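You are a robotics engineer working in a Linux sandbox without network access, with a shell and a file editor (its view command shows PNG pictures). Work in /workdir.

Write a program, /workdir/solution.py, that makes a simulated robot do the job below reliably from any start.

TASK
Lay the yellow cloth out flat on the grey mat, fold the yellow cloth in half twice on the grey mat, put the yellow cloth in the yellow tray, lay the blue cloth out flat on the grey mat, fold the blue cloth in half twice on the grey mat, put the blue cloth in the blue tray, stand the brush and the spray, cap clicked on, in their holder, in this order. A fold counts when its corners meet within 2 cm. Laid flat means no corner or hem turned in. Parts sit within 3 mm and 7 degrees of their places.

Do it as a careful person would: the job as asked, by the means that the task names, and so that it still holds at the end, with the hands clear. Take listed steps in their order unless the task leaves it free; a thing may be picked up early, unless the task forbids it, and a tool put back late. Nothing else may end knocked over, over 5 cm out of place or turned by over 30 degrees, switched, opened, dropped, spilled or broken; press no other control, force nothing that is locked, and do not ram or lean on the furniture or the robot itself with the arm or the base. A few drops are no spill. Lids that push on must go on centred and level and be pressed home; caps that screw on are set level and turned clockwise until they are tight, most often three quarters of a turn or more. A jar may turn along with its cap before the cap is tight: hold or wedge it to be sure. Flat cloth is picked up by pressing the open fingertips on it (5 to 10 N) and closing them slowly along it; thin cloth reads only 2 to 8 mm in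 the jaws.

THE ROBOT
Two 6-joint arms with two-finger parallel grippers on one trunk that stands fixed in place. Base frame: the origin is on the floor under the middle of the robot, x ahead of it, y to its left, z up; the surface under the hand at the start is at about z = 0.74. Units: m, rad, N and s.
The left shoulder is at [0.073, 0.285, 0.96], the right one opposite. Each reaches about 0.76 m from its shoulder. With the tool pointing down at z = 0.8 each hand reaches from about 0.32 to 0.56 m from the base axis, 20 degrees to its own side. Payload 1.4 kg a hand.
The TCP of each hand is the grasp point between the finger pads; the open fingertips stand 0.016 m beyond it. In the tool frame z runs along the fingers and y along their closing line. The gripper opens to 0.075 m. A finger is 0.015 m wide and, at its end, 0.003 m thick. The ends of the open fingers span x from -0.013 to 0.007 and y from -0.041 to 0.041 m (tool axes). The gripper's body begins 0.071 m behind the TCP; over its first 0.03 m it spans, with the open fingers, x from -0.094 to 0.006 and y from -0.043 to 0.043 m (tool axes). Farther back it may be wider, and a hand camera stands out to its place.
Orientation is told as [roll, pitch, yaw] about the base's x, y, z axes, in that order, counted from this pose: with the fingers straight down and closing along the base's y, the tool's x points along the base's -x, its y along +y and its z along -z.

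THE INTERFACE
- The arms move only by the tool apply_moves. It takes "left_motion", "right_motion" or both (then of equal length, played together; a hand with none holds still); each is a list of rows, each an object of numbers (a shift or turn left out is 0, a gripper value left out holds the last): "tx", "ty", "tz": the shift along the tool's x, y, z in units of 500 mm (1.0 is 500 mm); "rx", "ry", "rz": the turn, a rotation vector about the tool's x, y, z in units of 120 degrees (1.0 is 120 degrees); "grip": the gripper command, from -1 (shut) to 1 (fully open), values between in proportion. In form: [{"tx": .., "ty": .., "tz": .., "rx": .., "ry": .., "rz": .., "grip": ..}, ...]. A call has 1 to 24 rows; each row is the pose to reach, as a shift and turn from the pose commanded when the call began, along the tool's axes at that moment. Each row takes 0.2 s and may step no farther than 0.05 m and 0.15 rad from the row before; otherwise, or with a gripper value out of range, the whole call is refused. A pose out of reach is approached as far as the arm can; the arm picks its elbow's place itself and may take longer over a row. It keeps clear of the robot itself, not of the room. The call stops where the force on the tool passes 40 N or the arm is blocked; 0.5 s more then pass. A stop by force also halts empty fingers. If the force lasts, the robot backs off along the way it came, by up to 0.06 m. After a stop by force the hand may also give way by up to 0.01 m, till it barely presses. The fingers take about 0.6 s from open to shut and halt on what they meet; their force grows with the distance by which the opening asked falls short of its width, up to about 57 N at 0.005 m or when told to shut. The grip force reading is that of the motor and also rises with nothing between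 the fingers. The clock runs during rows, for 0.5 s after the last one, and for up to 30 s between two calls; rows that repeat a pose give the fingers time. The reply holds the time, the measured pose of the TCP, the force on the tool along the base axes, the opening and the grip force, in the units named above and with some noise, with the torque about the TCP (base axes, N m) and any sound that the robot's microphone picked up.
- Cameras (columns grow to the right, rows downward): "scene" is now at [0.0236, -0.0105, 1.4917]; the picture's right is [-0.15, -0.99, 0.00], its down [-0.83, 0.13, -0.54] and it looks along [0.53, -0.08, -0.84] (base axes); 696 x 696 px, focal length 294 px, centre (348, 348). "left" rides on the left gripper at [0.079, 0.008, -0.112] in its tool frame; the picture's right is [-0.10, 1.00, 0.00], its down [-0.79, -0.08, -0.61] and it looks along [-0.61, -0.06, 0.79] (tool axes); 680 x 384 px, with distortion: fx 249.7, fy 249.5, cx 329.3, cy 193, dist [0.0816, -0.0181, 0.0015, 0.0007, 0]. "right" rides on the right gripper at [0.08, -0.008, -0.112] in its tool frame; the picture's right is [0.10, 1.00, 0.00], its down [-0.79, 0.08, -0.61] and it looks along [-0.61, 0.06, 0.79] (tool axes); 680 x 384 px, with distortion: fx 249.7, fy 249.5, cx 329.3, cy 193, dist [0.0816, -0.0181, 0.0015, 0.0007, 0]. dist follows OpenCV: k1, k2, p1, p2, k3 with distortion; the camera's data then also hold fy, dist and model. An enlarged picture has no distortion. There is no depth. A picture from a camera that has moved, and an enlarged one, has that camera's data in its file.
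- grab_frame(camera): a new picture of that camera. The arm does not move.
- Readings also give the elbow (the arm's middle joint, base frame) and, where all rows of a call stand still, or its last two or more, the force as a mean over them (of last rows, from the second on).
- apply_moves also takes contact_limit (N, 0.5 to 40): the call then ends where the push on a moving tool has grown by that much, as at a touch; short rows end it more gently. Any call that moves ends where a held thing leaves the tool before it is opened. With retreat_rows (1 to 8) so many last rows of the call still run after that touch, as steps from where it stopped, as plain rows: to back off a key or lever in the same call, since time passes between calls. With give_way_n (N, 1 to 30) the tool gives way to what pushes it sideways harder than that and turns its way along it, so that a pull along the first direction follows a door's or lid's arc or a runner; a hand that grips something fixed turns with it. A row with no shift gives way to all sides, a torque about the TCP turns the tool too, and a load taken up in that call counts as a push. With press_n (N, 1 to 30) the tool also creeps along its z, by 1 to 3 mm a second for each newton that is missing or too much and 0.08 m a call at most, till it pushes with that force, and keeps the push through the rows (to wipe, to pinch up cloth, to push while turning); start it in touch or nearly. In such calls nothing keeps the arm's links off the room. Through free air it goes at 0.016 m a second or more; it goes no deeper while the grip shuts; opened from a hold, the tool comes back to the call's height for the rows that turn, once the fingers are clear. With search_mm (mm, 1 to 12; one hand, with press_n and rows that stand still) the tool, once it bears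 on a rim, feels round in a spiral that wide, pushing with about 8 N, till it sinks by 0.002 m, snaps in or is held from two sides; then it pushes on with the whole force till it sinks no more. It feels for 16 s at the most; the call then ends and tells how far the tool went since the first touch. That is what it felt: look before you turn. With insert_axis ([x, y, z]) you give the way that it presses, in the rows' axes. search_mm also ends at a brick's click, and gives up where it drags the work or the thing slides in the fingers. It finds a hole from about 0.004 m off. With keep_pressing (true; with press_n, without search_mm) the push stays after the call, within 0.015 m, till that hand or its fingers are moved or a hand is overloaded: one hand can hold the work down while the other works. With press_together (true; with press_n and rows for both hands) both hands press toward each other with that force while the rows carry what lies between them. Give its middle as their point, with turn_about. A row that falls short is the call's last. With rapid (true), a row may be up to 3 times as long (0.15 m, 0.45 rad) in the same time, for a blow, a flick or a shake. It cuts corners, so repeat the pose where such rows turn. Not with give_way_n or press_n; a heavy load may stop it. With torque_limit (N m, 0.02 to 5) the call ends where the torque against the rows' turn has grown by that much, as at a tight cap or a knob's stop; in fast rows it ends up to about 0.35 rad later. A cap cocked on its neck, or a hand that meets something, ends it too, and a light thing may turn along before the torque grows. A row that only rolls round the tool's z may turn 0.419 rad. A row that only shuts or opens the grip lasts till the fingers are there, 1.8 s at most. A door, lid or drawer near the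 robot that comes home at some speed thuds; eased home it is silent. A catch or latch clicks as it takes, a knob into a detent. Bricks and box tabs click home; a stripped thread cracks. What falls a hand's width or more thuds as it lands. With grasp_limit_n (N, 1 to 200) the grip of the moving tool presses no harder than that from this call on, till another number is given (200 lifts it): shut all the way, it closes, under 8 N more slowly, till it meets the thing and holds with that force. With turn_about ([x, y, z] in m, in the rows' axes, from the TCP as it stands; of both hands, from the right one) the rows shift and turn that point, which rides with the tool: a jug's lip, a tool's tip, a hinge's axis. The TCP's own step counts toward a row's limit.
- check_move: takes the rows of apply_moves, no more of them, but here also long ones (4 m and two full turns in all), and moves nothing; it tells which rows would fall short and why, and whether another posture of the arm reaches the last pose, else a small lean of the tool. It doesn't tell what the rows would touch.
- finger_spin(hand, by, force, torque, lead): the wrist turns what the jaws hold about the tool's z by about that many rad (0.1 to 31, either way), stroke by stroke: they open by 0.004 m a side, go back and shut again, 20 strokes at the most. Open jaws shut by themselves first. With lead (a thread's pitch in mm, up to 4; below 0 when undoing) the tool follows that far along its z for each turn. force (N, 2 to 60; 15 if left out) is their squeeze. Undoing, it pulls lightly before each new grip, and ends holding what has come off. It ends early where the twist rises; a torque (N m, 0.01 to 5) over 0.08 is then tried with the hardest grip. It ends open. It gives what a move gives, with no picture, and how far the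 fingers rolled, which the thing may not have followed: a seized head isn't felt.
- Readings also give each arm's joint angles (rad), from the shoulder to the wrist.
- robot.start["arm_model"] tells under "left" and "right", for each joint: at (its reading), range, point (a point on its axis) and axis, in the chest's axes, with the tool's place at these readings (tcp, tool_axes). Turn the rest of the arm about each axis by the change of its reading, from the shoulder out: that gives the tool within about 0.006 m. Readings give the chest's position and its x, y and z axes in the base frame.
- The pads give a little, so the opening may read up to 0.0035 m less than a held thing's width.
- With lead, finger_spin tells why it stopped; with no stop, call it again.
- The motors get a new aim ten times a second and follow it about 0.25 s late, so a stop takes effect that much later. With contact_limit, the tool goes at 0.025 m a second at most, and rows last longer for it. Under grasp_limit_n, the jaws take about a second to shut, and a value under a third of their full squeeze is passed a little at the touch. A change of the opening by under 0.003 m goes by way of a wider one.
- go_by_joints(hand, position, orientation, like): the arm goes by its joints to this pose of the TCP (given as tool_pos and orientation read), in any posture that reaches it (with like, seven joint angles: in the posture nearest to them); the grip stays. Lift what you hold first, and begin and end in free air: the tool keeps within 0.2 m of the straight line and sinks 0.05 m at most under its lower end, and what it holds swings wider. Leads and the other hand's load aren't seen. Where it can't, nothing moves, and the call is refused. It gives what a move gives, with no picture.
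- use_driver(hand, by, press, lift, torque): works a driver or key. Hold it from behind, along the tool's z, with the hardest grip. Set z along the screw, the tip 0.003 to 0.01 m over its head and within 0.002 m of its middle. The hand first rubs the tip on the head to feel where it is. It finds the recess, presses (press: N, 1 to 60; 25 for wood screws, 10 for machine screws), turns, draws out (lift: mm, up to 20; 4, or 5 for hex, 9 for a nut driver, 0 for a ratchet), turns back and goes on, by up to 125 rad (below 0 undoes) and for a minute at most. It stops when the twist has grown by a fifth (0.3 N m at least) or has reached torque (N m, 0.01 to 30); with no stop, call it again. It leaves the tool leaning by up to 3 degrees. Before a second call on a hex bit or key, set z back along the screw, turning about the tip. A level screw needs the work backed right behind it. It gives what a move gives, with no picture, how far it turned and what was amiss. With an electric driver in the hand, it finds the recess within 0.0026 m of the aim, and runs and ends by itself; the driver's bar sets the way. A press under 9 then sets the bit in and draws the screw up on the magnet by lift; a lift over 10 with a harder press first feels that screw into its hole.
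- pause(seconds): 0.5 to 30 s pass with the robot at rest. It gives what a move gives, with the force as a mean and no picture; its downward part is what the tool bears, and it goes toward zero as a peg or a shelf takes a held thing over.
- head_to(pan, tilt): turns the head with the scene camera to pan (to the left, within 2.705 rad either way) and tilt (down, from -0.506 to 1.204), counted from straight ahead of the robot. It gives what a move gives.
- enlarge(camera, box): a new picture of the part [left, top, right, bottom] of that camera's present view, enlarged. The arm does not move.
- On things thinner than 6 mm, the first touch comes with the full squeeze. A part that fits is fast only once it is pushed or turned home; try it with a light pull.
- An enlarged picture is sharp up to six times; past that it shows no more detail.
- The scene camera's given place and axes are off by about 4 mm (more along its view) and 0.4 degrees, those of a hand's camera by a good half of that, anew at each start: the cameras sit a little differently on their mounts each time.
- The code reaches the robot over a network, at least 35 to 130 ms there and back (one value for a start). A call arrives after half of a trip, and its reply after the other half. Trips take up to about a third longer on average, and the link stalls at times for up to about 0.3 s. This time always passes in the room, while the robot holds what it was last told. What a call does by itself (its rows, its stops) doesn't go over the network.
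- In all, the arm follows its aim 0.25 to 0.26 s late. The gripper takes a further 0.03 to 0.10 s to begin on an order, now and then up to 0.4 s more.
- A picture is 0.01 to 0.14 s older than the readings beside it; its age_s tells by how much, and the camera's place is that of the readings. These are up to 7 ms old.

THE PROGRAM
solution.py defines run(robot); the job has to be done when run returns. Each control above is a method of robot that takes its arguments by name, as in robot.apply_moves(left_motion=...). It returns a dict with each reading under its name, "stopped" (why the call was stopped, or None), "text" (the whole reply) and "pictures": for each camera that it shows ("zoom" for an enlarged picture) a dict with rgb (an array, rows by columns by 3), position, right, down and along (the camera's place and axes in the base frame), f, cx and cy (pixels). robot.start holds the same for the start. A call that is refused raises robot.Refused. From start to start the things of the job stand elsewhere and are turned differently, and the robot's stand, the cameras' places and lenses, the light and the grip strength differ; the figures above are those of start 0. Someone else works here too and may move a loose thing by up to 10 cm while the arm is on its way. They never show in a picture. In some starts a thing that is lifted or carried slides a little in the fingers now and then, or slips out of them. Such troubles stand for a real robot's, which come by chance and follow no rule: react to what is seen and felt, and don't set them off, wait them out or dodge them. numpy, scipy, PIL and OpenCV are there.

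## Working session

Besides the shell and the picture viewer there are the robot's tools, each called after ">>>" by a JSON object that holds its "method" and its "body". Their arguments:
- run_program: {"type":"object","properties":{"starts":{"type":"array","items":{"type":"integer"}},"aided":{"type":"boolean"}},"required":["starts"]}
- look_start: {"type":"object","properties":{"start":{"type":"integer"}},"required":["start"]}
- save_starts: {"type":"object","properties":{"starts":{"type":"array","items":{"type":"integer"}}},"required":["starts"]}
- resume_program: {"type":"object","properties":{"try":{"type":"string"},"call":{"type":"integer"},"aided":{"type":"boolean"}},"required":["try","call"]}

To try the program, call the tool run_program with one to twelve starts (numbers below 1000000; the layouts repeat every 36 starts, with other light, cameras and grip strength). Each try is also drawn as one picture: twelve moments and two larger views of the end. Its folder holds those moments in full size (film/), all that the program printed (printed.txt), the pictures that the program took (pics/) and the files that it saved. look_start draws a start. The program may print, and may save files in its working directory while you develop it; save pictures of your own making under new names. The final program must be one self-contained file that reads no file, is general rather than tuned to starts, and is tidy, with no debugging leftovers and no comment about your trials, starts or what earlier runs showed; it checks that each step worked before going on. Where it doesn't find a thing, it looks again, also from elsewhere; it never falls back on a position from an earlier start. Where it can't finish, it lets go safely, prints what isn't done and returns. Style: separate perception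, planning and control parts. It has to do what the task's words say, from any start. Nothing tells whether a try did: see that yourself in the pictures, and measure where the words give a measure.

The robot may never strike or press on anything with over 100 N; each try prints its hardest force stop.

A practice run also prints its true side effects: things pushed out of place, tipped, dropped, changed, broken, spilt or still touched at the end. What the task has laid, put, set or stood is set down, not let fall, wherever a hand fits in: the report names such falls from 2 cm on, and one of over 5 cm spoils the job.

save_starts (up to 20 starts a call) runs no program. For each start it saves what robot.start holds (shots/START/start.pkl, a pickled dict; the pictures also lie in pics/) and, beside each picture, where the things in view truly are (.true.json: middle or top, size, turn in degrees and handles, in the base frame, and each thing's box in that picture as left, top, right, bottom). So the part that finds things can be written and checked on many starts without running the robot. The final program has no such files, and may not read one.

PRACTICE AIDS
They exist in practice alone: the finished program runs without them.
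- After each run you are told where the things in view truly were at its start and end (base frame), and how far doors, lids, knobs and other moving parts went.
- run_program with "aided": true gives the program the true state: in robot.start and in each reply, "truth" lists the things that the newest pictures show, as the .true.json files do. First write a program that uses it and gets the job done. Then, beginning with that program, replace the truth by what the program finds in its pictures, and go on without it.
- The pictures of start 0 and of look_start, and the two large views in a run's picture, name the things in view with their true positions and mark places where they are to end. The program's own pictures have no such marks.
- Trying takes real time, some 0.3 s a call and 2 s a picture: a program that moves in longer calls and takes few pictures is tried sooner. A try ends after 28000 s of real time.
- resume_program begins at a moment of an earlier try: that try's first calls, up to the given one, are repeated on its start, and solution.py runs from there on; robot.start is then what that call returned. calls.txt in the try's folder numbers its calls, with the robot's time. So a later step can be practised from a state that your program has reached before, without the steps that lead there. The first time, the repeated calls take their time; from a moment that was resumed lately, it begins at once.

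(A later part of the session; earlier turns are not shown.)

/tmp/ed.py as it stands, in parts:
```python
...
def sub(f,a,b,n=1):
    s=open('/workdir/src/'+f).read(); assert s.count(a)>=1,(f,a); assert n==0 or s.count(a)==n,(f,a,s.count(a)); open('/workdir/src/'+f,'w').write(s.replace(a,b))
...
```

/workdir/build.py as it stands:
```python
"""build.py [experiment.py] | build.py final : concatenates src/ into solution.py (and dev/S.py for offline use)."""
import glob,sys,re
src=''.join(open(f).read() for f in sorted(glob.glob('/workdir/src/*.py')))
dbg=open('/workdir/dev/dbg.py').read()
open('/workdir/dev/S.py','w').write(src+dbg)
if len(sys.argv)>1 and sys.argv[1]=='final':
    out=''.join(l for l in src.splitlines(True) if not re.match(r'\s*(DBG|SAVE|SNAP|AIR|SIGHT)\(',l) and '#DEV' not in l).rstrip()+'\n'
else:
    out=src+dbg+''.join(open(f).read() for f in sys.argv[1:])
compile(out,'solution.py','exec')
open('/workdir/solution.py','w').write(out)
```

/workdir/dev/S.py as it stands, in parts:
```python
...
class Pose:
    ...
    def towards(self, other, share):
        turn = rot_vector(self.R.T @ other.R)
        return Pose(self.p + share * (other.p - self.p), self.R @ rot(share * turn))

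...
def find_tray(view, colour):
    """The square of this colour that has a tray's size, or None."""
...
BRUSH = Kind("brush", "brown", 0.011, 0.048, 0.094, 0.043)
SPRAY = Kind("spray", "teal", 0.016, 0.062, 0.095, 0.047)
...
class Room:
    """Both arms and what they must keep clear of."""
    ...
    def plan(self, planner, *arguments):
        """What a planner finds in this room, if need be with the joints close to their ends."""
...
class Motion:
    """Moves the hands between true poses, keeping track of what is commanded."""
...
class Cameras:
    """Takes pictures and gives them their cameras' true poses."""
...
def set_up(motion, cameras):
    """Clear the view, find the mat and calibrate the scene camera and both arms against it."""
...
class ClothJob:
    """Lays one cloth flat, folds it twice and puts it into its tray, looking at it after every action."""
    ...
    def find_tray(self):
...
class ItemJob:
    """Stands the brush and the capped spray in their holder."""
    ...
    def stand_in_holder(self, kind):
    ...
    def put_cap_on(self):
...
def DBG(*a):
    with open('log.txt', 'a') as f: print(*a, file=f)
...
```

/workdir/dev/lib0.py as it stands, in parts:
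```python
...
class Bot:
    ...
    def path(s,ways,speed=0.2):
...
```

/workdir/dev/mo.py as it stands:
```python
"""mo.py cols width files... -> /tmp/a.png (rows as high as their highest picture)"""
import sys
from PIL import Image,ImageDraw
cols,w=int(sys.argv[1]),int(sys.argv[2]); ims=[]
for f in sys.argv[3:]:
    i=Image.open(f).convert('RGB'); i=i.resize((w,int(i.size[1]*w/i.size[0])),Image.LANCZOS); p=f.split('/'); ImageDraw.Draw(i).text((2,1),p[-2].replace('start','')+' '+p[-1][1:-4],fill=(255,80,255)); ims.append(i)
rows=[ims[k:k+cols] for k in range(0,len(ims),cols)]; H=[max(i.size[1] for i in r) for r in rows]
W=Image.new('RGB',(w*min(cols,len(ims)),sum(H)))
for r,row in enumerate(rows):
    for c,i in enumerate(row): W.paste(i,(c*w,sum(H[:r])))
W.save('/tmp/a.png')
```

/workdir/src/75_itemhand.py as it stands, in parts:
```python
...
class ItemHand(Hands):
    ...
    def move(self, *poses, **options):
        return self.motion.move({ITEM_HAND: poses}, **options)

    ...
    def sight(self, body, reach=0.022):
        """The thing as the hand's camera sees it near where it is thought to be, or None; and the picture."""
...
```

View /tmp/a.png

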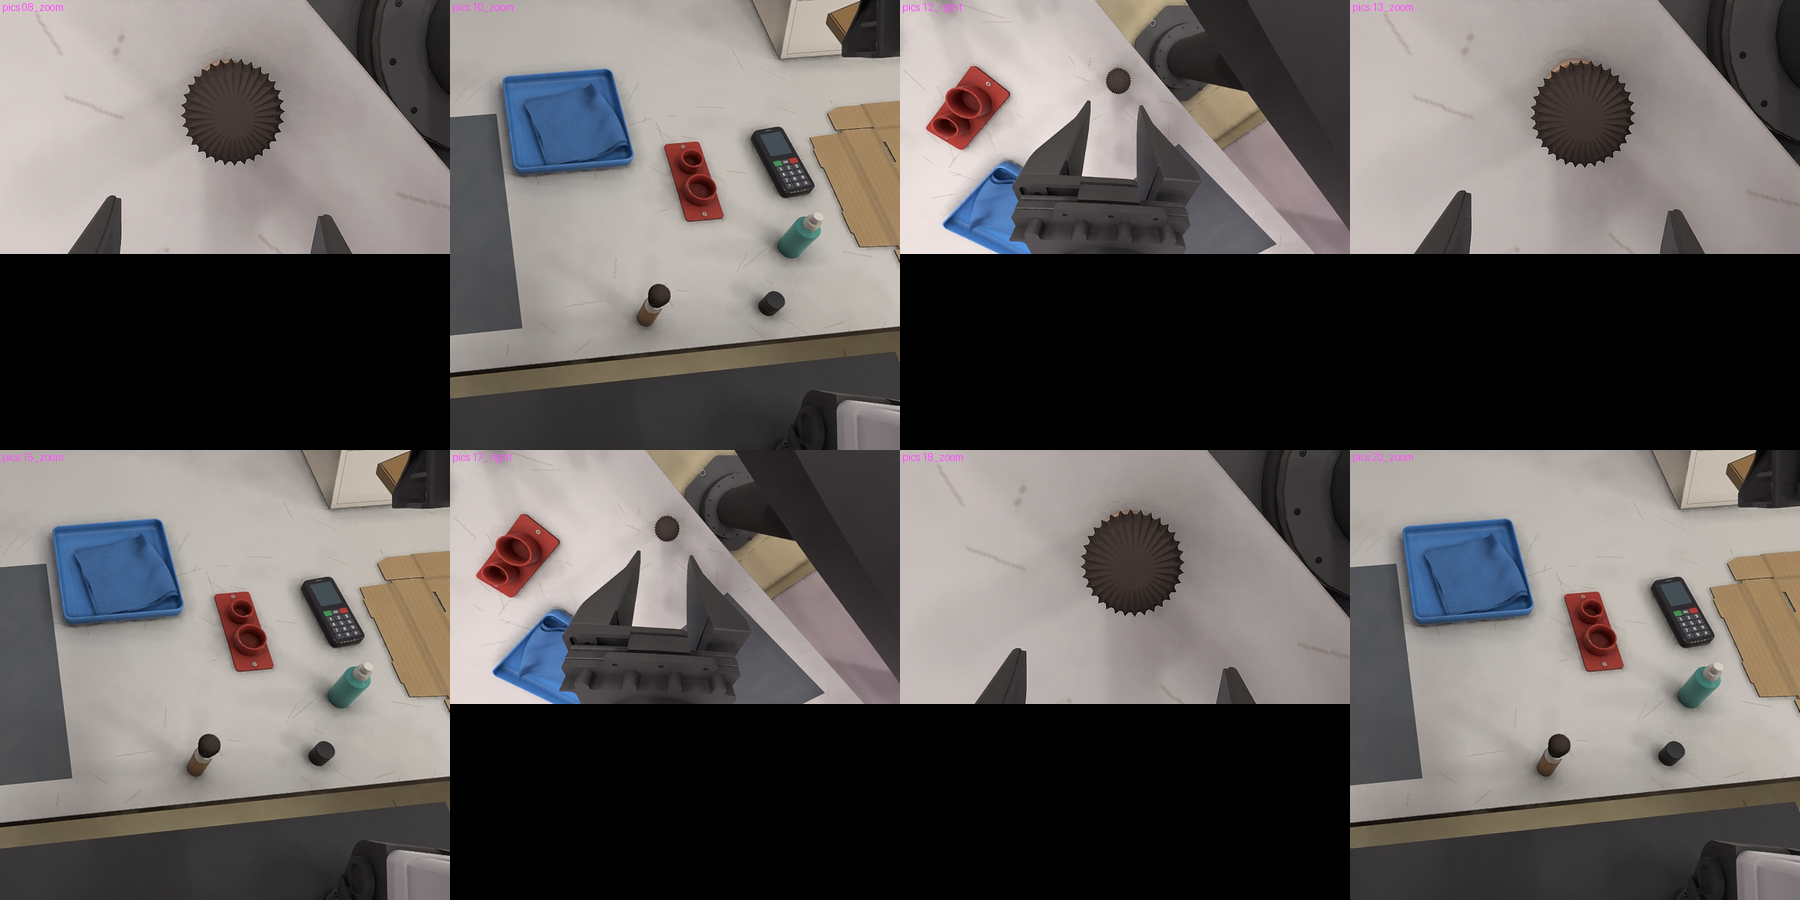

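```bash
cd /workdir; cat src/75_itemhand.py; cat dev/e45.py; cat dev/ed.py
```

```text
# ----------------------------------------------------------------------------
# Control: taking and setting down round things
# ----------------------------------------------------------------------------

class ItemHand(Hands):
    """Works with one hand, and takes the last millimetres from that hand's camera."""

    NUDGES = (0, 0, 1, -1, 2, -2, 0, 3, -3)  # along the camera's view, in which it is the least sure
    HOVER, RUN_UP = 0.004, 0.014

    def pose(self):
        return self.motion.pose(ITEM_HAND)

    def move(self, *poses, **options):
        return self.motion.move({ITEM_HAND: poses}, **options)

    def settle(self, pose, reach):
        self.motion.settle({ITEM_HAND: pose}, reach=reach, turn=0.01, tries=2)

    def grips(self, kind):
        return abs(self.motion.width(ITEM_HAND) - 2 * kind.radius) < 0.006

    def sight(self, body, reach=0.022):
        """The thing as the hand's camera sees it near where it is thought to be, or None; and the picture."""
        view = self.cameras.close_up(ITEM_HAND, body.box(0.01))
        level = body.foot[2] - TABLE if body.stands else 0.0
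        seen = find_body(view, body.kind, level=level, lying=not body.stands, near=(body.middle, reach), least=0.45)
        if seen and seen.axis @ body.axis < 0:
            seen = Body(seen.kind, 2 * seen.middle - seen.foot, -seen.axis)
        SIGHT(self, view, body, seen)  #DEV
        return seen, view

    def take(self, body, plan):
        """Grasp the thing. Returns it in the tool's axes, or None with the hand drawn back."""
        opening = 2 * body.kind.radius + JAW_PLAY
        seen = self.approach({ITEM_HAND: plan.before}, {ITEM_HAND: opening}) and (body if plan.blind else self.sight(body)[0])
        if not seen:
            return None
        shift = seen.middle - body.middle
        if not self.move(plan.before.moved(shift), plan.grasp.moved(shift), speed=0.1):
            seen = seen if plan.blind else self.sight(seen, 0.006)[0] or seen
            self.settle(plan.grasp.moved(seen.middle - body.middle), 0.0015)
            held = in_hand(seen, self.pose())
            if norm(held.foot - in_hand(body, plan.grasp).foot) < 0.012:
                self.motion.grip({ITEM_HAND: 2 * body.kind.radius + 0.005})
                self.motion.grip({ITEM_HAND: 0.0}, grasp_limit_n=FREE_GRIP)
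            DBG(' took', body.kind.name, (held.foot * 1e3).round(1), held.axis.round(3), STATE(self.motion))
            if self.grips(body.kind):
                return Body(body.kind, held.foot * [1, 0, 1], unit(held.axis * [1, 0, 1]))
            self.motion.grip({ITEM_HAND: opening})
        self.move(plan.before.moved(shift), speed=0.1)
        return None

    def look_at_held(self, held):
        """The held thing where the camera sees its foot now."""
        body = carried(held, self.pose())
        view = self.cameras.close_up(ITEM_HAND, body.box(0.01))
        foot = fit_ring(view, own_mask(view, body), body.foot, held.kind.radius)
        SIGHT(self, view, body, None if foot is None else replace(body, foot=foot), 'held')  #DEV
        return held if foot is None else in_hand(replace(body, foot=foot), self.pose())

    def lower(self, held, end, depth):
        """Come down to just over a rim that is so high, again and again till the foot is true to this pose, and go on down to it."""
        goal, aim, hover = carried(held, end).foot, np.zeros(3), end.moved((depth + self.HOVER) * UP)
        for _ in range(4):
            self.move(hover.moved(aim + self.RUN_UP * UP), hover.moved(aim), speed=0.05)
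            miss = goal - carried(held, self.pose()).foot
            DBG('  hover', (miss * 1e3).round(1), STATE(self.motion))
            if self.pose().p[2] > hover.p[2] + 0.007:
                return
            if norm(miss[:2]) < 0.0007:
                break
            aim += miss * [0.8, 0.8, 0]
        self.move(self.pose().moved((miss[2] - 0.002) * UP), speed=0.03, leads={ITEM_HAND: self.motion.lead(ITEM_HAND)})
        DBG('  down', ((goal - carried(held, self.pose()).foot) * 1e3).round(1), STATE(self.motion), TRUTH(self, carried(held, self.pose())))

    def set_in(self, held, plan, find_place):
        """Whether the held thing is home on its seat; where it catches, it is lifted and aimed anew."""
        seat, above, snaps = plan.seat, plan.way[-1], self.motion.snaps
        if not seat.is_narrow:
            self.move(placing(held, seat.foot - 0.002 * UP, above.R), speed=0.04)
            return self.grips(held.kind)
        for nudge in self.NUDGES:
            if not self.grips(held.kind):
                return False
            held, place = self.look_at_held(held), find_place()
            if place is None:
                return False
            end = placing(held, place + nudge * seat.play * unit(above.R[:, 0] * [1, 1, 0]), above.R)
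            self.lower(held, end, seat.rim - seat.floor)
            AFTER_DOWN(self, held, find_place)  #DEV
            if self.pose().p[2] - end.p[2] < 0.55 * (seat.rim - seat.floor) and (not seat.force or self.click(seat.force, end, snaps)):
                return self.grips(held.kind)
            self.move(self.pose().moved((seat.entry - seat.rim) * UP / 2), end.moved((seat.entry - seat.floor) * UP), speed=0.06)
        return False

    def click(self, force, end, snaps):
        """Press straight down, harder if need be. Returns whether one more snap is heard, or it stands firm at its end."""
        arm, start, pose = self.motion.arms[ITEM_HAND], self.motion.command[ITEM_HAND], self.pose()
        for push in (force, 1.5 * force):
            self.motion.play({ITEM_HAND: [(start.led(arm.give(pose, -share * push * UP)), 0.0) for share in (0.4, 0.7, 1.0, 1.0, 0.5, 0.1)]})
            DBG('  pushed', push, ((self.pose().p - pose.p) * 1e3).round(1), STATE(self.motion))
            if self.motion.snaps > snaps:
                return True
        return abs(self.pose().p[2] - end.p[2]) < 0.003

    def release(self, kind, after):
        """Take the load off the thing, open, and draw the fingers clear."""
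        self.motion.play({ITEM_HAND: [(self.motion.reading(ITEM_HAND), 0.0)]})
        now = self.pose()
        self.motion.grip({ITEM_HAND: 2 * kind.radius + JAW_PLAY}, 2)
        DBG('  released', ((self.pose().p - now.p) * 1e3).round(1), STATE(self.motion))
        self.move(now.moved(after), speed=0.1)

    def transfer(self, body, plan, find_place=None):
        """Take the thing to its seat, or else back to where it was. Returns whether it is home."""
        held, home, rise = self.take(body, plan), False, 0.0
        if held:
            start = self.pose()
            self.move(*plan.way, speed=0.15)
            DBG(' carried', STATE(self.motion))
            home = self.grips(body.kind) and self.set_in(held, plan, find_place)
            if home:
                self.release(body.kind, plan.after)
            elif self.grips(body.kind):
                self.move(*plan.way[::-1], start.moved(0.01 * UP), speed=0.15)
                self.move(start.moved(-0.002 * UP), speed=0.04)
                self.release(body.kind, plan.before.p - plan.grasp.p)
            else:
                self.motion.grip({ITEM_HAND: 2 * body.kind.radius + JAW_PLAY})
                rise = 0.07
        self.park([ITEM_HAND], rise)
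        return home

def run(robot):
    try:
        m = Motion(robot); c = Cameras(m); room = Room(m.arms, set_up(m, c)); items = ItemJob(m, c, room)
        for colour, side in (("yellow", 1), ("blue", -1)): ClothJob(m, c, room, colour, side).find_tray()
        items.stand_in_holder(BRUSH); print('brush ok')
    except Exception:
        import traceback; DBG(traceback.format_exc()); print(traceback.format_exc()[-300:])
import re
def sub(f,a,b,n=1):
    s=open('/workdir/src/'+f).read(); assert s.count(a)>=1,(f,a); assert n==0 or s.count(a)==n,(f,a,s.count(a)); open('/workdir/src/'+f,'w').write(s.replace(a,b))
def between(f,a,b,new):
    s=open('/workdir/src/'+f).read(); i=s.index(a); j=s.index(b,i) if b else len(s); open('/workdir/src/'+f,'w').write(s[:i]+new+s[j:])
```

```bash
cd /workdir; ls src; cat src/*itemjob*.py 2>/dev/null | head -260; cat runs/085_start1005/printed.txt | tail -20
```

```text
00_head.py
10_geometry.py
20_calib.py
30_cloth.py
35_items.py
40_plan.py
45_clothplan.py
47_itemplan.py
50_control.py
60_setup.py
70_clothhands.py
75_itemhand.py
80_clothjob.py
85_itemjob.py
90_job.py
# ----------------------------------------------------------------------------
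# The job: brush, cap and spray
# ----------------------------------------------------------------------------

class ItemJob:
    """Stands the brush and the capped spray in their holder."""

    ATTEMPTS = 6

    def __init__(self, motion, cameras, room):
        self.cameras, self.room, self.hand = cameras, room, ItemHand(motion, cameras, room)
        self.holder, self.bodies, self.view = None, {}, None
        self.misses = Counter()  # how often in a row a thing has not been got home
        self.clicked = False

    def locate(self, view, kind):
        """The thing in its socket or on the spray, or else standing or lying on the table; or None."""
        if self.holder and kind in SOCKETS and stands_in(view, kind, socket_place(self.holder, kind)):
            return Body(kind, socket_seat(self.holder, kind).foot, UP)
        hidden, guesses = np.zeros(view.rgb.shape[:2], np.uint8), [(False, 0.8), (True, 0.8), (False, 0.55), (True, 0.6)]
        if kind is CAP:
            worn = SPRAY in self.bodies and cap_on(view, self.bodies[SPRAY])
            if worn:
                return worn
            for body in self.bodies.values():
                hidden |= hull_mask(view, body.box(0.0))
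            guesses = [(False, 0.75), (True, 0.8)]
        if self.misses[kind] % 3 == 2:
            guesses.insert(0, (True, 0.75))
        return next(filter(None, (find_body(view, kind, hidden, lying=lying, least=least) for lying, least in guesses)), None)

    def note(self, view):
        """Enter the holder and the things that this picture shows, unless they are known already."""
        self.holder = self.holder or find_holder(view)
        for kind in (BRUSH, SPRAY, CAP):
            body = kind not in self.bodies and self.locate(view, kind)
            if body:
                self.bodies[kind] = body

    def look(self):
        """Find what the scene camera shows, and keep the arms clear of it from now on."""
        self.view = self.cameras.scene(self.room.mat.place([[-0.22, -0.1], [0.22, -0.1], [-0.22, -0.64], [0.2, -0.64]]))
        self.bodies = {}
        self.note(self.view)
        self.enter()
        SAVE('items', self.view)
        DBG('look', {k.name: TRUTH(self.hand, b) for k, b in self.bodies.items()}, NOW(self.hand.motion))

    def enter(self):
        things = {kind.name: body.balls() for kind, body in self.bodies.items()}
        things["clutter"] = clutter_balls(self.view, self.room.mat, self.bodies.values())
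        things["holder"] = holder_balls(self.holder) if self.holder else []
        for name in (BRUSH.name, SPRAY.name, CAP.name, "clutter", "holder"):
            self.room.things.pop(name, None)
        self.room.things.update({name: balls for name, balls in things.items() if len(balls)})

    def find(self, *kinds):
        """Look for these things and the holder: from the head, then with the arm aside, then from the hand."""
        self.look()
        for x, y, yaw in ((-0.12, -0.12, 0.5), (-0.1, -0.3, -0.6), (-0.12, -0.48, 0.2)):
            if self.holder and all(kind in self.bodies for kind in kinds):
                break
            point = np.maximum(at(self.room.mat.place([x, y]), 0.26), [0.3, -1.0, 0.0])
            hold = reachable_hold(self.room, ITEM_HAND, point, yaw)
            if hold and self.hand.approach({ITEM_HAND: hold.pose()}, {ITEM_HAND: FULL_OPENING}):
                self.note(self.cameras.scene(self.room.mat.place([0.0, -0.37]), 0.3))
                self.note(self.cameras.whole(ITEM_HAND))
                self.enter()
            self.hand.park([ITEM_HAND])
        missing = [kind.name for kind in kinds if kind not in self.bodies] + ["holder"] * (not self.holder)
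        if missing:
            raise Failed("not found: " + ", ".join(missing))
        return [self.bodies[kind] for kind in kinds]

    def socket_seen(self, kind):
        corners = self.holder.place(SQUARE * (HOLDER_HALF + 0.01))
        view = self.cameras.close_up(ITEM_HAND, [at(corner) for corner in corners])
        holder = find_holder(view, self.holder)
        SAVE('holder', view)
        DBG('  holder', holder and (((holder.middle - self.holder.middle) * 1e3).round(1), round(np.degrees(holder.yaw), 1)))
        return socket_seat(holder or self.holder, kind).foot

    def collar_seen(self):
        spray, view = self.hand.sight(self.bodies[SPRAY])
        DBG('  collar', spray and ((cap_place(view, spray) - spray.foot - CAP_SEAT * UP) * 1e3).round(1))
        return spray and cap_place(view, spray)

    def make_room(self, body):
        """Set the thing aside, or else the nearest other one that is not home."""
        free = [other for other in self.bodies.values() if other.foot[2] < TABLE + 0.001 or not other.stands]
        for other in sorted(free, key=lambda other: (self.misses[other.kind], norm(other.foot - body.foot))):
            plan = plan_setting_aside(self.room, other, self.bodies.values())
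            if plan:
                DBG(' aside', other.kind.name, plan.seat.foot, plan.blind)
                self.hand.transfer(other, plan)
                return
        raise Failed(f"the hand has no way to the {body.kind.name}")

    def bring(self, body, seat, find_place):
        """Take the thing to its seat, or make room for that. Returns whether it is home."""
        plan = plan_transfer(self.room, body, seat)
        home = bool(plan) and self.hand.transfer(body, plan, find_place)
        if not plan:
            self.make_room(body)
        self.misses[body.kind] = 0 if home else self.misses[body.kind] + 1
        return home

    def stand_in_holder(self, kind):
        for attempts_left in range(self.ATTEMPTS, -1, -1):
            body, = self.find(kind)
            if body.stands and norm(body.foot[:2] - socket_place(self.holder, kind)) < 0.003:
                return
            if attempts_left:
                self.bring(body, socket_seat(self.holder, kind), lambda: self.socket_seen(kind))
        raise Failed(f"the {kind.name} does not stand in the holder")

    def put_cap_on(self):
        for attempts_left in range(self.ATTEMPTS, -1, -1):
            spray, cap = self.find(SPRAY, CAP)
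            if self.clicked and norm(cap.foot - spray.foot) < COLLAR_TOP + 0.001 and cap.foot[2] > spray.foot[2] + 0.05:
                return
            if attempts_left and spray.stands:
                self.clicked = self.bring(cap, cap_seat(spray), self.collar_seen)
            elif attempts_left:
                self.make_room(spray)
        raise Failed("the cap is not clicked on the spray")

Done: lay flat, fold twice and stow the yellow cloth
Stopped: the blue cloth is not laid flat.
Not done: lay flat, fold twice and stow the blue cloth; stand the brush in the holder; click the cap on the spray; stand the spray in the holder
```

```bash
cd /workdir; cat src/47_itemplan.py; cat src/90_job.py; grep -n "JAW_PLAY =" -r src; grep -n "def towards" -A8 src/10_geometry.py; for d in runs/085_*; do echo $d $(stat -c %y $d/pics/000_scene.png 2>/dev/null| cut -c12-19) $(stat -c %y $d/printed.txt | cut -c12-19) $(stat -c %w $d | cut -c12-19) $(tail -1 $d/calls.txt | cut -c1-60); done; nproc
```

```text
# ----------------------------------------------------------------------------
# Planning: moving the brush, the spray and its cap
# ----------------------------------------------------------------------------

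ITEM_HAND, ITEM_GAP, JAW_PLAY = "right", 0.004, 0.022
STEEPEST = -0.35  # the lean below which the hand's camera sees a standing thing only from its top


@dataclass
class Seat:
    """Where a thing's foot is to stand; heights are above the table."""
    foot: np.ndarray
    rim: float  # where it catches if it is off its place
    entry: float  # from where it goes straight down
    play: float = 0.0025  # by how much it may be off and still go home
    on: tuple = ()  # the name of the thing that it goes onto
    force: float = 0.0  # that presses it home

    @property
    def floor(self):
        return self.foot[2] - TABLE

    @property
    def is_narrow(self):
        return self.rim > self.floor


def socket_seat(holder, kind):
    return Seat(at(socket_place(holder, kind), HOLDER_FLOOR), HOLDER_RIM, HOLDER_RIM + 0.015)


def cap_seat(spray):
    base = spray.foot[2] - TABLE
    return Seat(spray.foot + CAP_SEAT * UP, base + COLLAR_TOP, base + NOZZLE_TOP + 0.014, 0.0014, (SPRAY.name,), 20.0)


@dataclass
class Transfer:
    """How the hand takes a round thing and brings it upright over its place."""
    before: Pose
    grasp: Pose
    way: list
    after: np.ndarray  # the shift by which the hand leaves
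    seat: Seat
    blind: bool  # whether the hand's camera may not know the thing from there


def holder_balls(holder):
    return np.vstack([[[*at(socket_place(holder, kind) + radius * along(angle), HOLDER_RIM - 0.002), 0.001]
                       for angle in np.arange(0, 2 * np.pi, 0.5)] for kind, (_, radius) in SOCKETS.items()])


def in_hand(body, pose):
    """The thing in the tool's axes."""
    return Body(body.kind, pose.R.T @ (body.foot - pose.p), pose.R.T @ body.axis)


def carried(held, pose):
    return Body(held.kind, pose.p + pose.R @ held.foot, pose.R @ held.axis)


def placing(held, foot, axes):
    """The pose, turned nearly like axes, at which the held thing stands upright with its foot there."""
    axes = rot(np.cross(axes @ held.axis, UP)) @ axes
    return Pose(foot - axes @ held.foot, axes)


def grasps(room, body):
    """Poses that take the thing across its axis, with their costs and the hand's lean once the thing stands."""
    middle = body.foot + body.kind.grip_height * body.axis
    if body.stands:
        bearing = azimuth(room, ITEM_HAND, middle)
        return [(0.1 * turn ** 2 + 2 * (lean - 0.2) ** 2, Pose(middle, tool_axes(bearing + turn, lean)), lean)
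                for turn in np.arange(-1.8, 1.9, 0.3) for lean in np.arange(-0.6, 0.9, 0.1)]
    return [(abs(lean - 0.8), Pose(at(middle, 0.02), tool_axes(heading(way * body.axis), -way * lean)), way * (np.pi / 2 - lean))
            for way in (1, -1) for lean in np.arange(0.3, 1.2, 0.1)]


def tightness(room, kind, poses, ignore):
    """A cost for the hand's nearness to things and to its joints' ends at these poses; None if it cannot be there."""
    margin = min(room.arms[ITEM_HAND].margin(pose) for pose in poses)
    if margin < 0.08:
        return None
    gap = min(room.gap(ITEM_HAND, pose, 2 * kind.radius + JAW_PLAY, ignore) for pose in poses)
    return None if gap < ITEM_GAP else 60 * max(0.0, 0.018 - gap) + 2 * max(0.0, 0.2 - margin)


def leaving(room, kind, pose, ignore):
    """The cheapest shift that takes the open fingers clear of the thing they are around, and its cost; or None."""
    options = []
    for share in (1.0, 0.5, 0.0):
        shift = unit(UP - share * (UP + pose.R[:, 2])) * (kind.height - kind.grip_height + 0.03)
        cost = tightness(room, kind, [pose, pose.moved(shift / 2), pose.moved(shift)], ignore)
        options += [] if cost is None else [(cost + 0.1 * (1 - share), shift)]
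    return min(options, key=lambda option: option[0], default=None)


def carrying(room, held, grasp, above, ignores):
    """The lowest way from the grasp to the pose above the place that keeps hand and thing clear; or None."""
    others = np.vstack([balls for name, balls in room.things.items() if name != held.kind.name])
    for height in np.arange(0.035, 0.14, 0.02):
        rises = [max(0.0, TABLE + height - carried(held, pose).foot[2]) for pose in (grasp, above)]
        ends = [room.raised(ITEM_HAND, pose, rise * UP, least=ITEM_GAP, ignore=ignore)
                for pose, rise, ignore in zip((grasp, above), rises, ignores)]
        if not all(ends):
            return None
        for bulge in (0.0, 0.04, 0.08):
            outward = np.r_[bulge * along(azimuth(room, ITEM_HAND, (grasp.p + above.p) / 2)), 0.0]
            way = [ends[0].towards(ends[1], share).moved(4 * share * (1 - share) * outward) for share in np.linspace(0, 1, 9)]
            if all(clearance(carried(held, pose).balls(), others) > 0.002 for pose in way[1:-1]) and \
                    room.allows(ITEM_HAND, *way[1:-1], least=0.008, opening=2 * held.kind.radius, ignore=[held.kind.name]):
                return way[::2] + [above]
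    return None


def plan_transfer(room, body, seat):
    """Take the thing and stand it on its seat; or None."""
    kind, at_seat, entry = body.kind, (body.kind.name, *seat.on), (seat.entry - seat.floor) * UP
    at_start = at_seat if body.foot[2] > TABLE + 0.03 else (kind.name,)  # the things that the hand may come close to
    bearing, options, plans = azimuth(room, ITEM_HAND, seat.foot), [], []
    for cost, grasp, lean in grasps(room, body):
        before = (lean > STEEPEST or not seat.is_narrow) and leaving(room, kind, grasp, at_start)
        options += [(cost + before[0], grasp, before[1], lean)] if before else []
    for cost, grasp, before, lean in sorted(options, key=lambda option: option[0])[:25]:
        if len(plans) >= 3:
            break
        held, ends = in_hand(body, grasp), []
        for turn in np.arange(-1.8, 1.9, 0.3):
            end = placing(held, seat.foot, tool_axes(bearing + turn, lean))
            swing = norm(rot_vector(end.R @ grasp.R.T))
            above = tightness(room, kind, [end.moved(entry)], at_seat) if swing < 2.8 else None
            after = above is not None and leaving(room, kind, end, at_seat)
            ends += [(after[0] + above + 0.1 * turn ** 2 + 0.1 * swing, end, after[1])] if after else []
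        for more, end, after in sorted(ends, key=lambda option: option[0])[:3]:
            way = carrying(room, held, grasp, end.moved(entry), (at_start, at_seat))
            if way and all(room.way_in({ITEM_HAND: pose}) is not None for pose in (grasp.moved(before), end.moved(after))):
                plans.append((cost + more, Transfer(grasp.moved(before), grasp, way, after, seat, body.stands and lean < STEEPEST)))
                break
    return min(plans, key=lambda plan: plan[0])[1] if plans else None


def plan_setting_aside(room, body, others):
    """Stand the thing on the free table beside the mat, where the hand has room; or None."""
    places = [room.mat.place([x, y]) for y in (-0.21, -0.29) for x in (-0.01, -0.06, -0.11)]
    places += [room.mat.place([x, -0.1]) for x in (0.0, -0.08)] * (body.kind is not CAP)
    plans = (plan_transfer(room, body, Seat(at(place), 0.0, 0.03)) for place in places
             if place[0] > 0.31 and all(norm(other.foot[:2] - place) > 0.075 for other in others))
    return next(filter(None, plans), None)


# ----------------------------------------------------------------------------
# The whole job
# ----------------------------------------------------------------------------

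STEPS = ("lay flat, fold twice and stow the yellow cloth", "lay flat, fold twice and stow the blue cloth",
         "stand the brush in the holder", "click the cap on the spray", "stand the spray in the holder")


def do_steps(motion, cameras, room):
    """Work through the steps, yielding after each."""
    items = ItemJob(motion, cameras, room)
    cloths = [ClothJob(motion, cameras, room, colour, side) for colour, side in (("yellow", 1), ("blue", -1))]
    for cloth in cloths:
        cloth.find_tray()
    for cloth in cloths:
        items.look()
        yield cloth.do()
    yield items.stand_in_holder(BRUSH)
    yield items.put_cap_on()
    for kind in (SPRAY, BRUSH):
        items.stand_in_holder(kind)
    yield items.put_cap_on()


def run(robot):
    motion = Motion(robot)
    cameras, room, done = Cameras(motion), None, 0
    try:
        room = Room(motion.arms, set_up(motion, cameras))
        for _ in do_steps(motion, cameras, room):
            print("Done:", STEPS[done])
            done += 1
    except (Failed, robot.Refused) as reason:
        if room:
            Hands(motion, cameras, room).stand_down()
        print(f"Stopped: {reason}.\nNot done:", "; ".join(STEPS[done:]))
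src/47_itemplan.py:7:ITEM_HAND, ITEM_GAP, JAW_PLAY = "right", 0.004, 0.022
83:    def towards(self, other, share):
84-        turn = rot_vector(self.R.T @ other.R)
85-        return Pose(self.p + share * (other.p - self.p), self.R @ rot(share * turn))
86-
87-    @property
88-    def tip(self):
89-        return self.p + self.R @ TIP
90-
91-
runs/085_start1000 00:00:00 20:18:57 19:02:48 2749 3738.7 s enlarge
runs/085_start1001 00:00:00 19:27:18 19:02:13 1000 1352.3 s enlarge
runs/085_start1002 00:00:00 19:20:31 19:02:30 703 994.6 s enlarge
runs/085_start1003 00:00:00 19:35:01 19:02:32 1162 1621.7 s enlarge
runs/085_start1004 00:00:00 19:46:40 19:02:34 1556 2118.8 s enlarge
runs/085_start1005 00:00:00 20:54:14 19:02:49 3987 5718.2 s apply_moves
runs/085_start1006 00:00:00 19:18:14 19:02:13 664 885.1 s enlarge
runs/085_start1007 00:00:00 19:19:30 19:02:13 666 899.0 s enlarge
runs/085_start1008 00:00:00 19:14:43 19:02:30 531 691.5 s enlarge
runs/085_start1009 00:00:00 19:50:56 19:02:13 1716 2348.3 s enlarge
2
```

```bash
cd /workdir; cat > /tmp/p.py <<'EOF'
import sys; sys.path.insert(0,'dev')
from ed import *
sub('75_itemhand.py','''    def take(self, body, plan):
''','''    def sight_on_way(self, body, plan):
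        """The thing as seen from before the grasp, or from lower down where its top hides the rest; or None."""
        seen = self.sight(body)[0]
        for share in self.LOOKOUTS:
            if seen or self.move(plan.before.towards(plan.grasp, share), speed=0.06):
                break
            seen = self.sight(body, 0.012)[0]
            DBG(' lookout', share, bool(seen))
            if seen or share == self.LOOKOUTS[-1]:
                self.move(plan.before, speed=0.1)
        return seen

    def take(self, body, plan):
''')
sub('75_itemhand.py','(body if plan.blind else self.sight(body)[0])','(body if plan.blind else self.sight_on_way(body, plan))')
sub('75_itemhand.py','''    HOVER, RUN_UP = 0.004, 0.014
''','''    HOVER, RUN_UP = 0.004, 0.014
    LOOKOUTS = (0.3, 0.6, 0.9)  # shares of the way to a grasp
''')
EOF
python3 /tmp/p.py
cat > dev/e45.py <<'EOF'

def run(robot):
    try:
        m = Motion(robot); c = Cameras(m); room = Room(m.arms, set_up(m, c)); items = ItemJob(m, c, room)
        for colour, side in (("yellow", 1), ("blue", -1)): ClothJob(m, c, room, colour, side).find_tray()
        items.ATTEMPTS = 2
        items.stand_in_holder(BRUSH); print('brush ok')
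        items.put_cap_on(); print('cap ok')
        items.stand_in_holder(SPRAY); print('spray ok')
    except Exception:
        import traceback; DBG(traceback.format_exc()); print(traceback.format_exc()[-300:])
EOF
python3 build.py dev/e45.py; python3 -c "import solution"
```

```text
(no output)
```

>>> {"method": "resume_program", "body": {"try": "085_start1007", "call": 1}}

```text
start 1007: the program ran to its end; ended at 165 s after 199 calls; force stops 0; side effects: none; picture: runs/086_start1007/film.png
truly, at the start (base frame, m): yellow cloth middle [0.366, 0.385, 0.753]; grey mat top [0.433, 0.11, 0.74], turned -90.0 degrees; yellow tray top [0.573, 0.382, 0.744], turned -90.0 degrees; blue cloth middle [0.369, -0.186, 0.754]; blue tray top [0.573, -0.162, 0.744], turned -90.0 degrees; screen spray middle [0.336, -0.431, 0.786], turned -112.0 degrees; dust brush middle [0.26, -0.215, 0.787], turned 71.0 degrees; spray cap middle [0.258, -0.374, 0.754], turned 170.0 degrees; parcel box right front ear middle [0.297, -0.601, 0.741], turned to -0.0 degrees (shut 90.0, open 0.0); parcel box inner wall middle [0.418, -0.548, 0.741], turned to -0.0 degrees (shut 90.0, open 0.0); parcel box wall top middle [0.418, -0.575, 0.741], turned to -0.0 degrees (shut 90.0, open 0.0); parcel box front wall middle [0.418, -0.603, 0.741], turned to -0.0 degrees (shut 90.0, open 0.0); mended phone middle [0.468, -0.465, 0.748], turned -174.0 degrees; parcel box right side middle [0.297, -0.693, 0.741], turned to 0.0 degrees (shut 90.0, open 0.0); parcel box middle [0.418, -0.693, 0.741], turned -180.0 degrees; parcel box right back ear middle [0.298, -0.784, 0.741], turned to 0.0 degrees (shut 90.0, open 0.0)
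truly, at the end (base frame, m): yellow cloth middle [0.366, 0.385, 0.753]; grey mat top [0.433, 0.11, 0.74], turned -90.0 degrees; yellow tray top [0.573, 0.382, 0.744], turned -90.0 degrees; blue cloth middle [0.369, -0.186, 0.754]; blue tray top [0.573, -0.162, 0.744], turned -90.0 degrees; screen spray middle [0.336, -0.431, 0.786], turned -112.0 degrees; dust brush middle [0.274, -0.221, 0.787], turned 67.0 degrees; spray cap middle [0.258, -0.374, 0.754], turned 170.0 degrees; mended phone middle [0.468, -0.465, 0.748], turned -174.0 degrees
truly, parts that move: parcel box right front ear turns from 90 (shut) to 0 (open) degrees: -0 at the start, -0 to -0 on the way, -0 at the end; parcel box inner wall turns from 90 (shut) to 0 (open) degrees: -0 at the start, -0 to -0 on the way, -0 at the end; parcel box wall top turns from 90 (shut) to 0 (open) degrees: -0 at the start, -0 to -0 on the way, -0 at the end; parcel box front wall turns from 90 (shut) to 0 (open) degrees: -0 at the start, -0 to -0 on the way, -0 at the end; parcel box right side turns from 90 (shut) to 0 (open) degrees: 0 at the start, 0 to 0 on the way, 0 at the end; parcel box right back ear turns from 90 (shut) to 0 (open) degrees: 0 at the start, 0 to 0 on the way, 0 at the end; parcel box left front ear turns from 90 (shut) to 0 (open) degrees: -0 at the start, -0 to -0 on the way, -0 at the end; parcel box left side turns from 90 (shut) to 0 (open) degrees: 0 at the start, 0 to 0 on the way, 0 at the end
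 File "solution.py", line 3236, in run
    items.stand_in_holder(BRUSH); print('brush ok')
    ~~~~~~~~~~~~~~~~~~~~~^^^^^^^
  File "solution.py", line 3072, in stand_in_holder
    raise Failed(f"the {kind.name} does not stand in the holder")
<run_path>.Failed: the brush does not stand in the holder
```

```bash
cd /workdir; cat runs/086_start1007/log.txt | cut -c1-260 | tail -40; ls runs/086_start1007 runs/086_start1007/pics | tail -80 | tr '\n' ' '; python3 dev/mo.py 5 380 $(ls runs/086_start1007/*.png runs/086_start1007/*.jpg 2>/dev/null| grep -v film | head -20)
```

```text
  held brush expected [0.4777, -0.3282, 0.0469] seen ([0.3, 0.6, 0.0], [0.4779, -0.3276, 0.0469], 0.57)
  holder (array([-4. , -0.9]), np.float64(-0.1))
  hover [ -4.6   0.1 -30.1] r [ 0.474 -0.33 ] z=58.3 tilt=-1.0 w=20.8 g=54 F=[2. 2. 1.] t=120.9 #140
  held brush expected [0.4727, -0.328, 0.0387] seen ([-1.0, -0.8, 0.0], [0.4717, -0.3288, 0.0387], 0.54)
  holder (array([-2.9, -1.6]), np.float64(-0.2))
  hover [ -4.    0.  -33.4] r [ 0.475 -0.33 ] z=61.6 tilt=-1.2 w=20.8 g=54 F=[-2. -1.  1.] t=124.1 #146
  held brush expected [0.4744, -0.3296, 0.0436] seen ([0.9, 1.1, 0.0], [0.4754, -0.3285, 0.0436], 0.55)
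  holder (array([-3.2, -1.5]), np.float64(-0.2))
  hover [ -3.7   0.1 -31.4] r [ 0.473 -0.334] z=59.5 tilt=-1.2 w=20.8 g=54 F=[3. 1. 1.] t=127.5 #152
  held brush expected [0.4728, -0.3312, 0.041] seen ([-1.0, -0.1, 0.0], [0.4718, -0.3313, 0.041], 0.56)
  holder (array([-3.3, -1.5]), np.float64(-0.2))
  hover [ -4.5   1.8 -30.9] r [ 0.477 -0.331] z=59.0 tilt=-1.3 w=20.8 g=54 F=[ 0. -0.  1.] t=130.7 #158
  held brush expected [0.4749, -0.3278, 0.0419] seen ([0.8, -0.3, 0.0], [0.4758, -0.3281, 0.0419], 0.5)
  holder (array([-3.2,  0.4]), np.float64(0.1))
  hover [ -4.5  -0.8 -31.2] r [ 0.473 -0.333] z=59.4 tilt=-1.1 w=20.8 g=54 F=[1. 1. 1.] t=134.2 #164
  held brush expected [0.4696, -0.3319, 0.0408] seen ([0.3, 0.6, 0.0], [0.4699, -0.3313, 0.0408], 0.48)
  holder (array([-3.5, -1.7]), np.float64(-0.3))
  hover [ -3.2   2.8 -31.5] r [ 0.475 -0.33 ] z=59.6 tilt=-1.4 w=20.8 g=54 F=[-0.  0.  2.] t=137.6 #170
  held brush expected [0.4768, -0.3256, 0.0442] seen ([0.0, -0.3, 0.0], [0.4768, -0.3259, 0.0442], 0.57)
  holder (array([-3.1,  0.4]), np.float64(0.1))
  hover [  0.3   1.2 -29.2] r [ 0.47 -0.33] z=57.3 tilt=-0.6 w=20.8 g=54 F=[-7. -0.  0.] t=141.0 #176
  hover [ -5.2  -0.2 -32.7] r [ 0.475 -0.329] z=60.8 tilt=-1.3 w=20.8 g=54 F=[-1. -0.  2.] t=142.7 #177
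  held brush expected [0.4722, -0.3278, 0.0401] seen ([-0.2, 0.5, 0.0], [0.472, -0.3273, 0.0401], 0.51)
  holder (array([-3.3, -0.9]), np.float64(-0.1))
  hover [ -1.5  -0.2 -29.2] r [ 0.469 -0.338] z=57.4 tilt=-0.6 w=20.8 g=54 F=[-4. -0.  0.] t=146.5 #183
  hover [  0.5   0.6 -25.5] r [ 0.467 -0.338] z=53.7 tilt=-0.6 w=20.8 g=54 F=[-2.  0.  1.] t=148.3 #184
  hover [ -2.7  -0.1 -31.1] r [ 0.47  -0.338] z=59.2 tilt=-1.1 w=20.8 g=54 F=[2. 0. 1.] t=150.1 #185
  held brush expected [0.4705, -0.3353, 0.0423] seen ([0.1, -0.8, 0.0], [0.4707, -0.336, 0.0423], 0.5)
  holder (array([-3.2, -1.5]), np.float64(-0.2))
  hover [ -4.3   2.  -31.9] r [ 0.478 -0.326] z=60.0 tilt=-1.4 w=20.8 g=54 F=[-0.  0.  1.] t=153.2 #191
  released [1.  0.4 1.1] r [ 0.266 -0.22 ] z=30.3 tilt=-1.4 w=43.9 g=0 F=[ 0.  0. -1.] t=161.3 #196
look {'brush': [0.2717, -0.218, 0.0], 'spray': [0.3338, -0.4287, 0.0], 'cap': [0.2552, -0.371, 0.0]} [#199 t=165.2 real=165]
Traceback (most recent call last):
  File "solution.py", line 3236, in run
    items.stand_in_holder(BRUSH); print('brush ok')
    ~~~~~~~~~~~~~~~~~~~~~^^^^^^^
  File "solution.py", line 3072, in stand_in_holder
    raise Failed(f"the {kind.name} does not stand in the holder")
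<run_path>.Failed: the brush does not stand in the holder

144_zoom.json 144_zoom.png 147_right.json 147_right.png 148_zoom.json 148_zoom.png 155_right.json 155_right.png 156_zoom.json 156_zoom.png 157_right.json 157_right.png 158_zoom.json 158_zoom.png 162_right.json 162_right.png 163_zoom.json 163_zoom.png 164_right.json 164_right.png 165_zoom.json 165_zoom.png 168_right.json 168_right.png 169_zoom.json 169_zoom.png 170_right.json 170_right.png 171_zoom.json 171_zoom.png 175_right.json 175_right.png 176_zoom.json 176_zoom.png 177_right.json 177_right.png 178_zoom.json 178_zoom.png 181_right.json 181_right.png 182_zoom.json 182_zoom.png 183_right.json 183_right.png 184_zoom.json 184_zoom.png 188_right.json 188_right.png 189_zoom.json 189_zoom.png 190_right.json 190_right.png 191_zoom.json 191_zoom.png 194_right.json 194_right.png 195_zoom.json 195_zoom.png 196_right.json 196_right.png 197_zoom.json 197_zoom.png 202_right.json 202_right.png 203_zoom.json 203_zoom.png 204_right.json 204_right.png 205_zoom.json 205_zoom.png 211_right.json 211_right.png 212_zoom.json 212_zoom.png 213_right.json 213_right.png 214_zoom.json 214_zoom.png 224_zoom.json 224_zoom.png 
```

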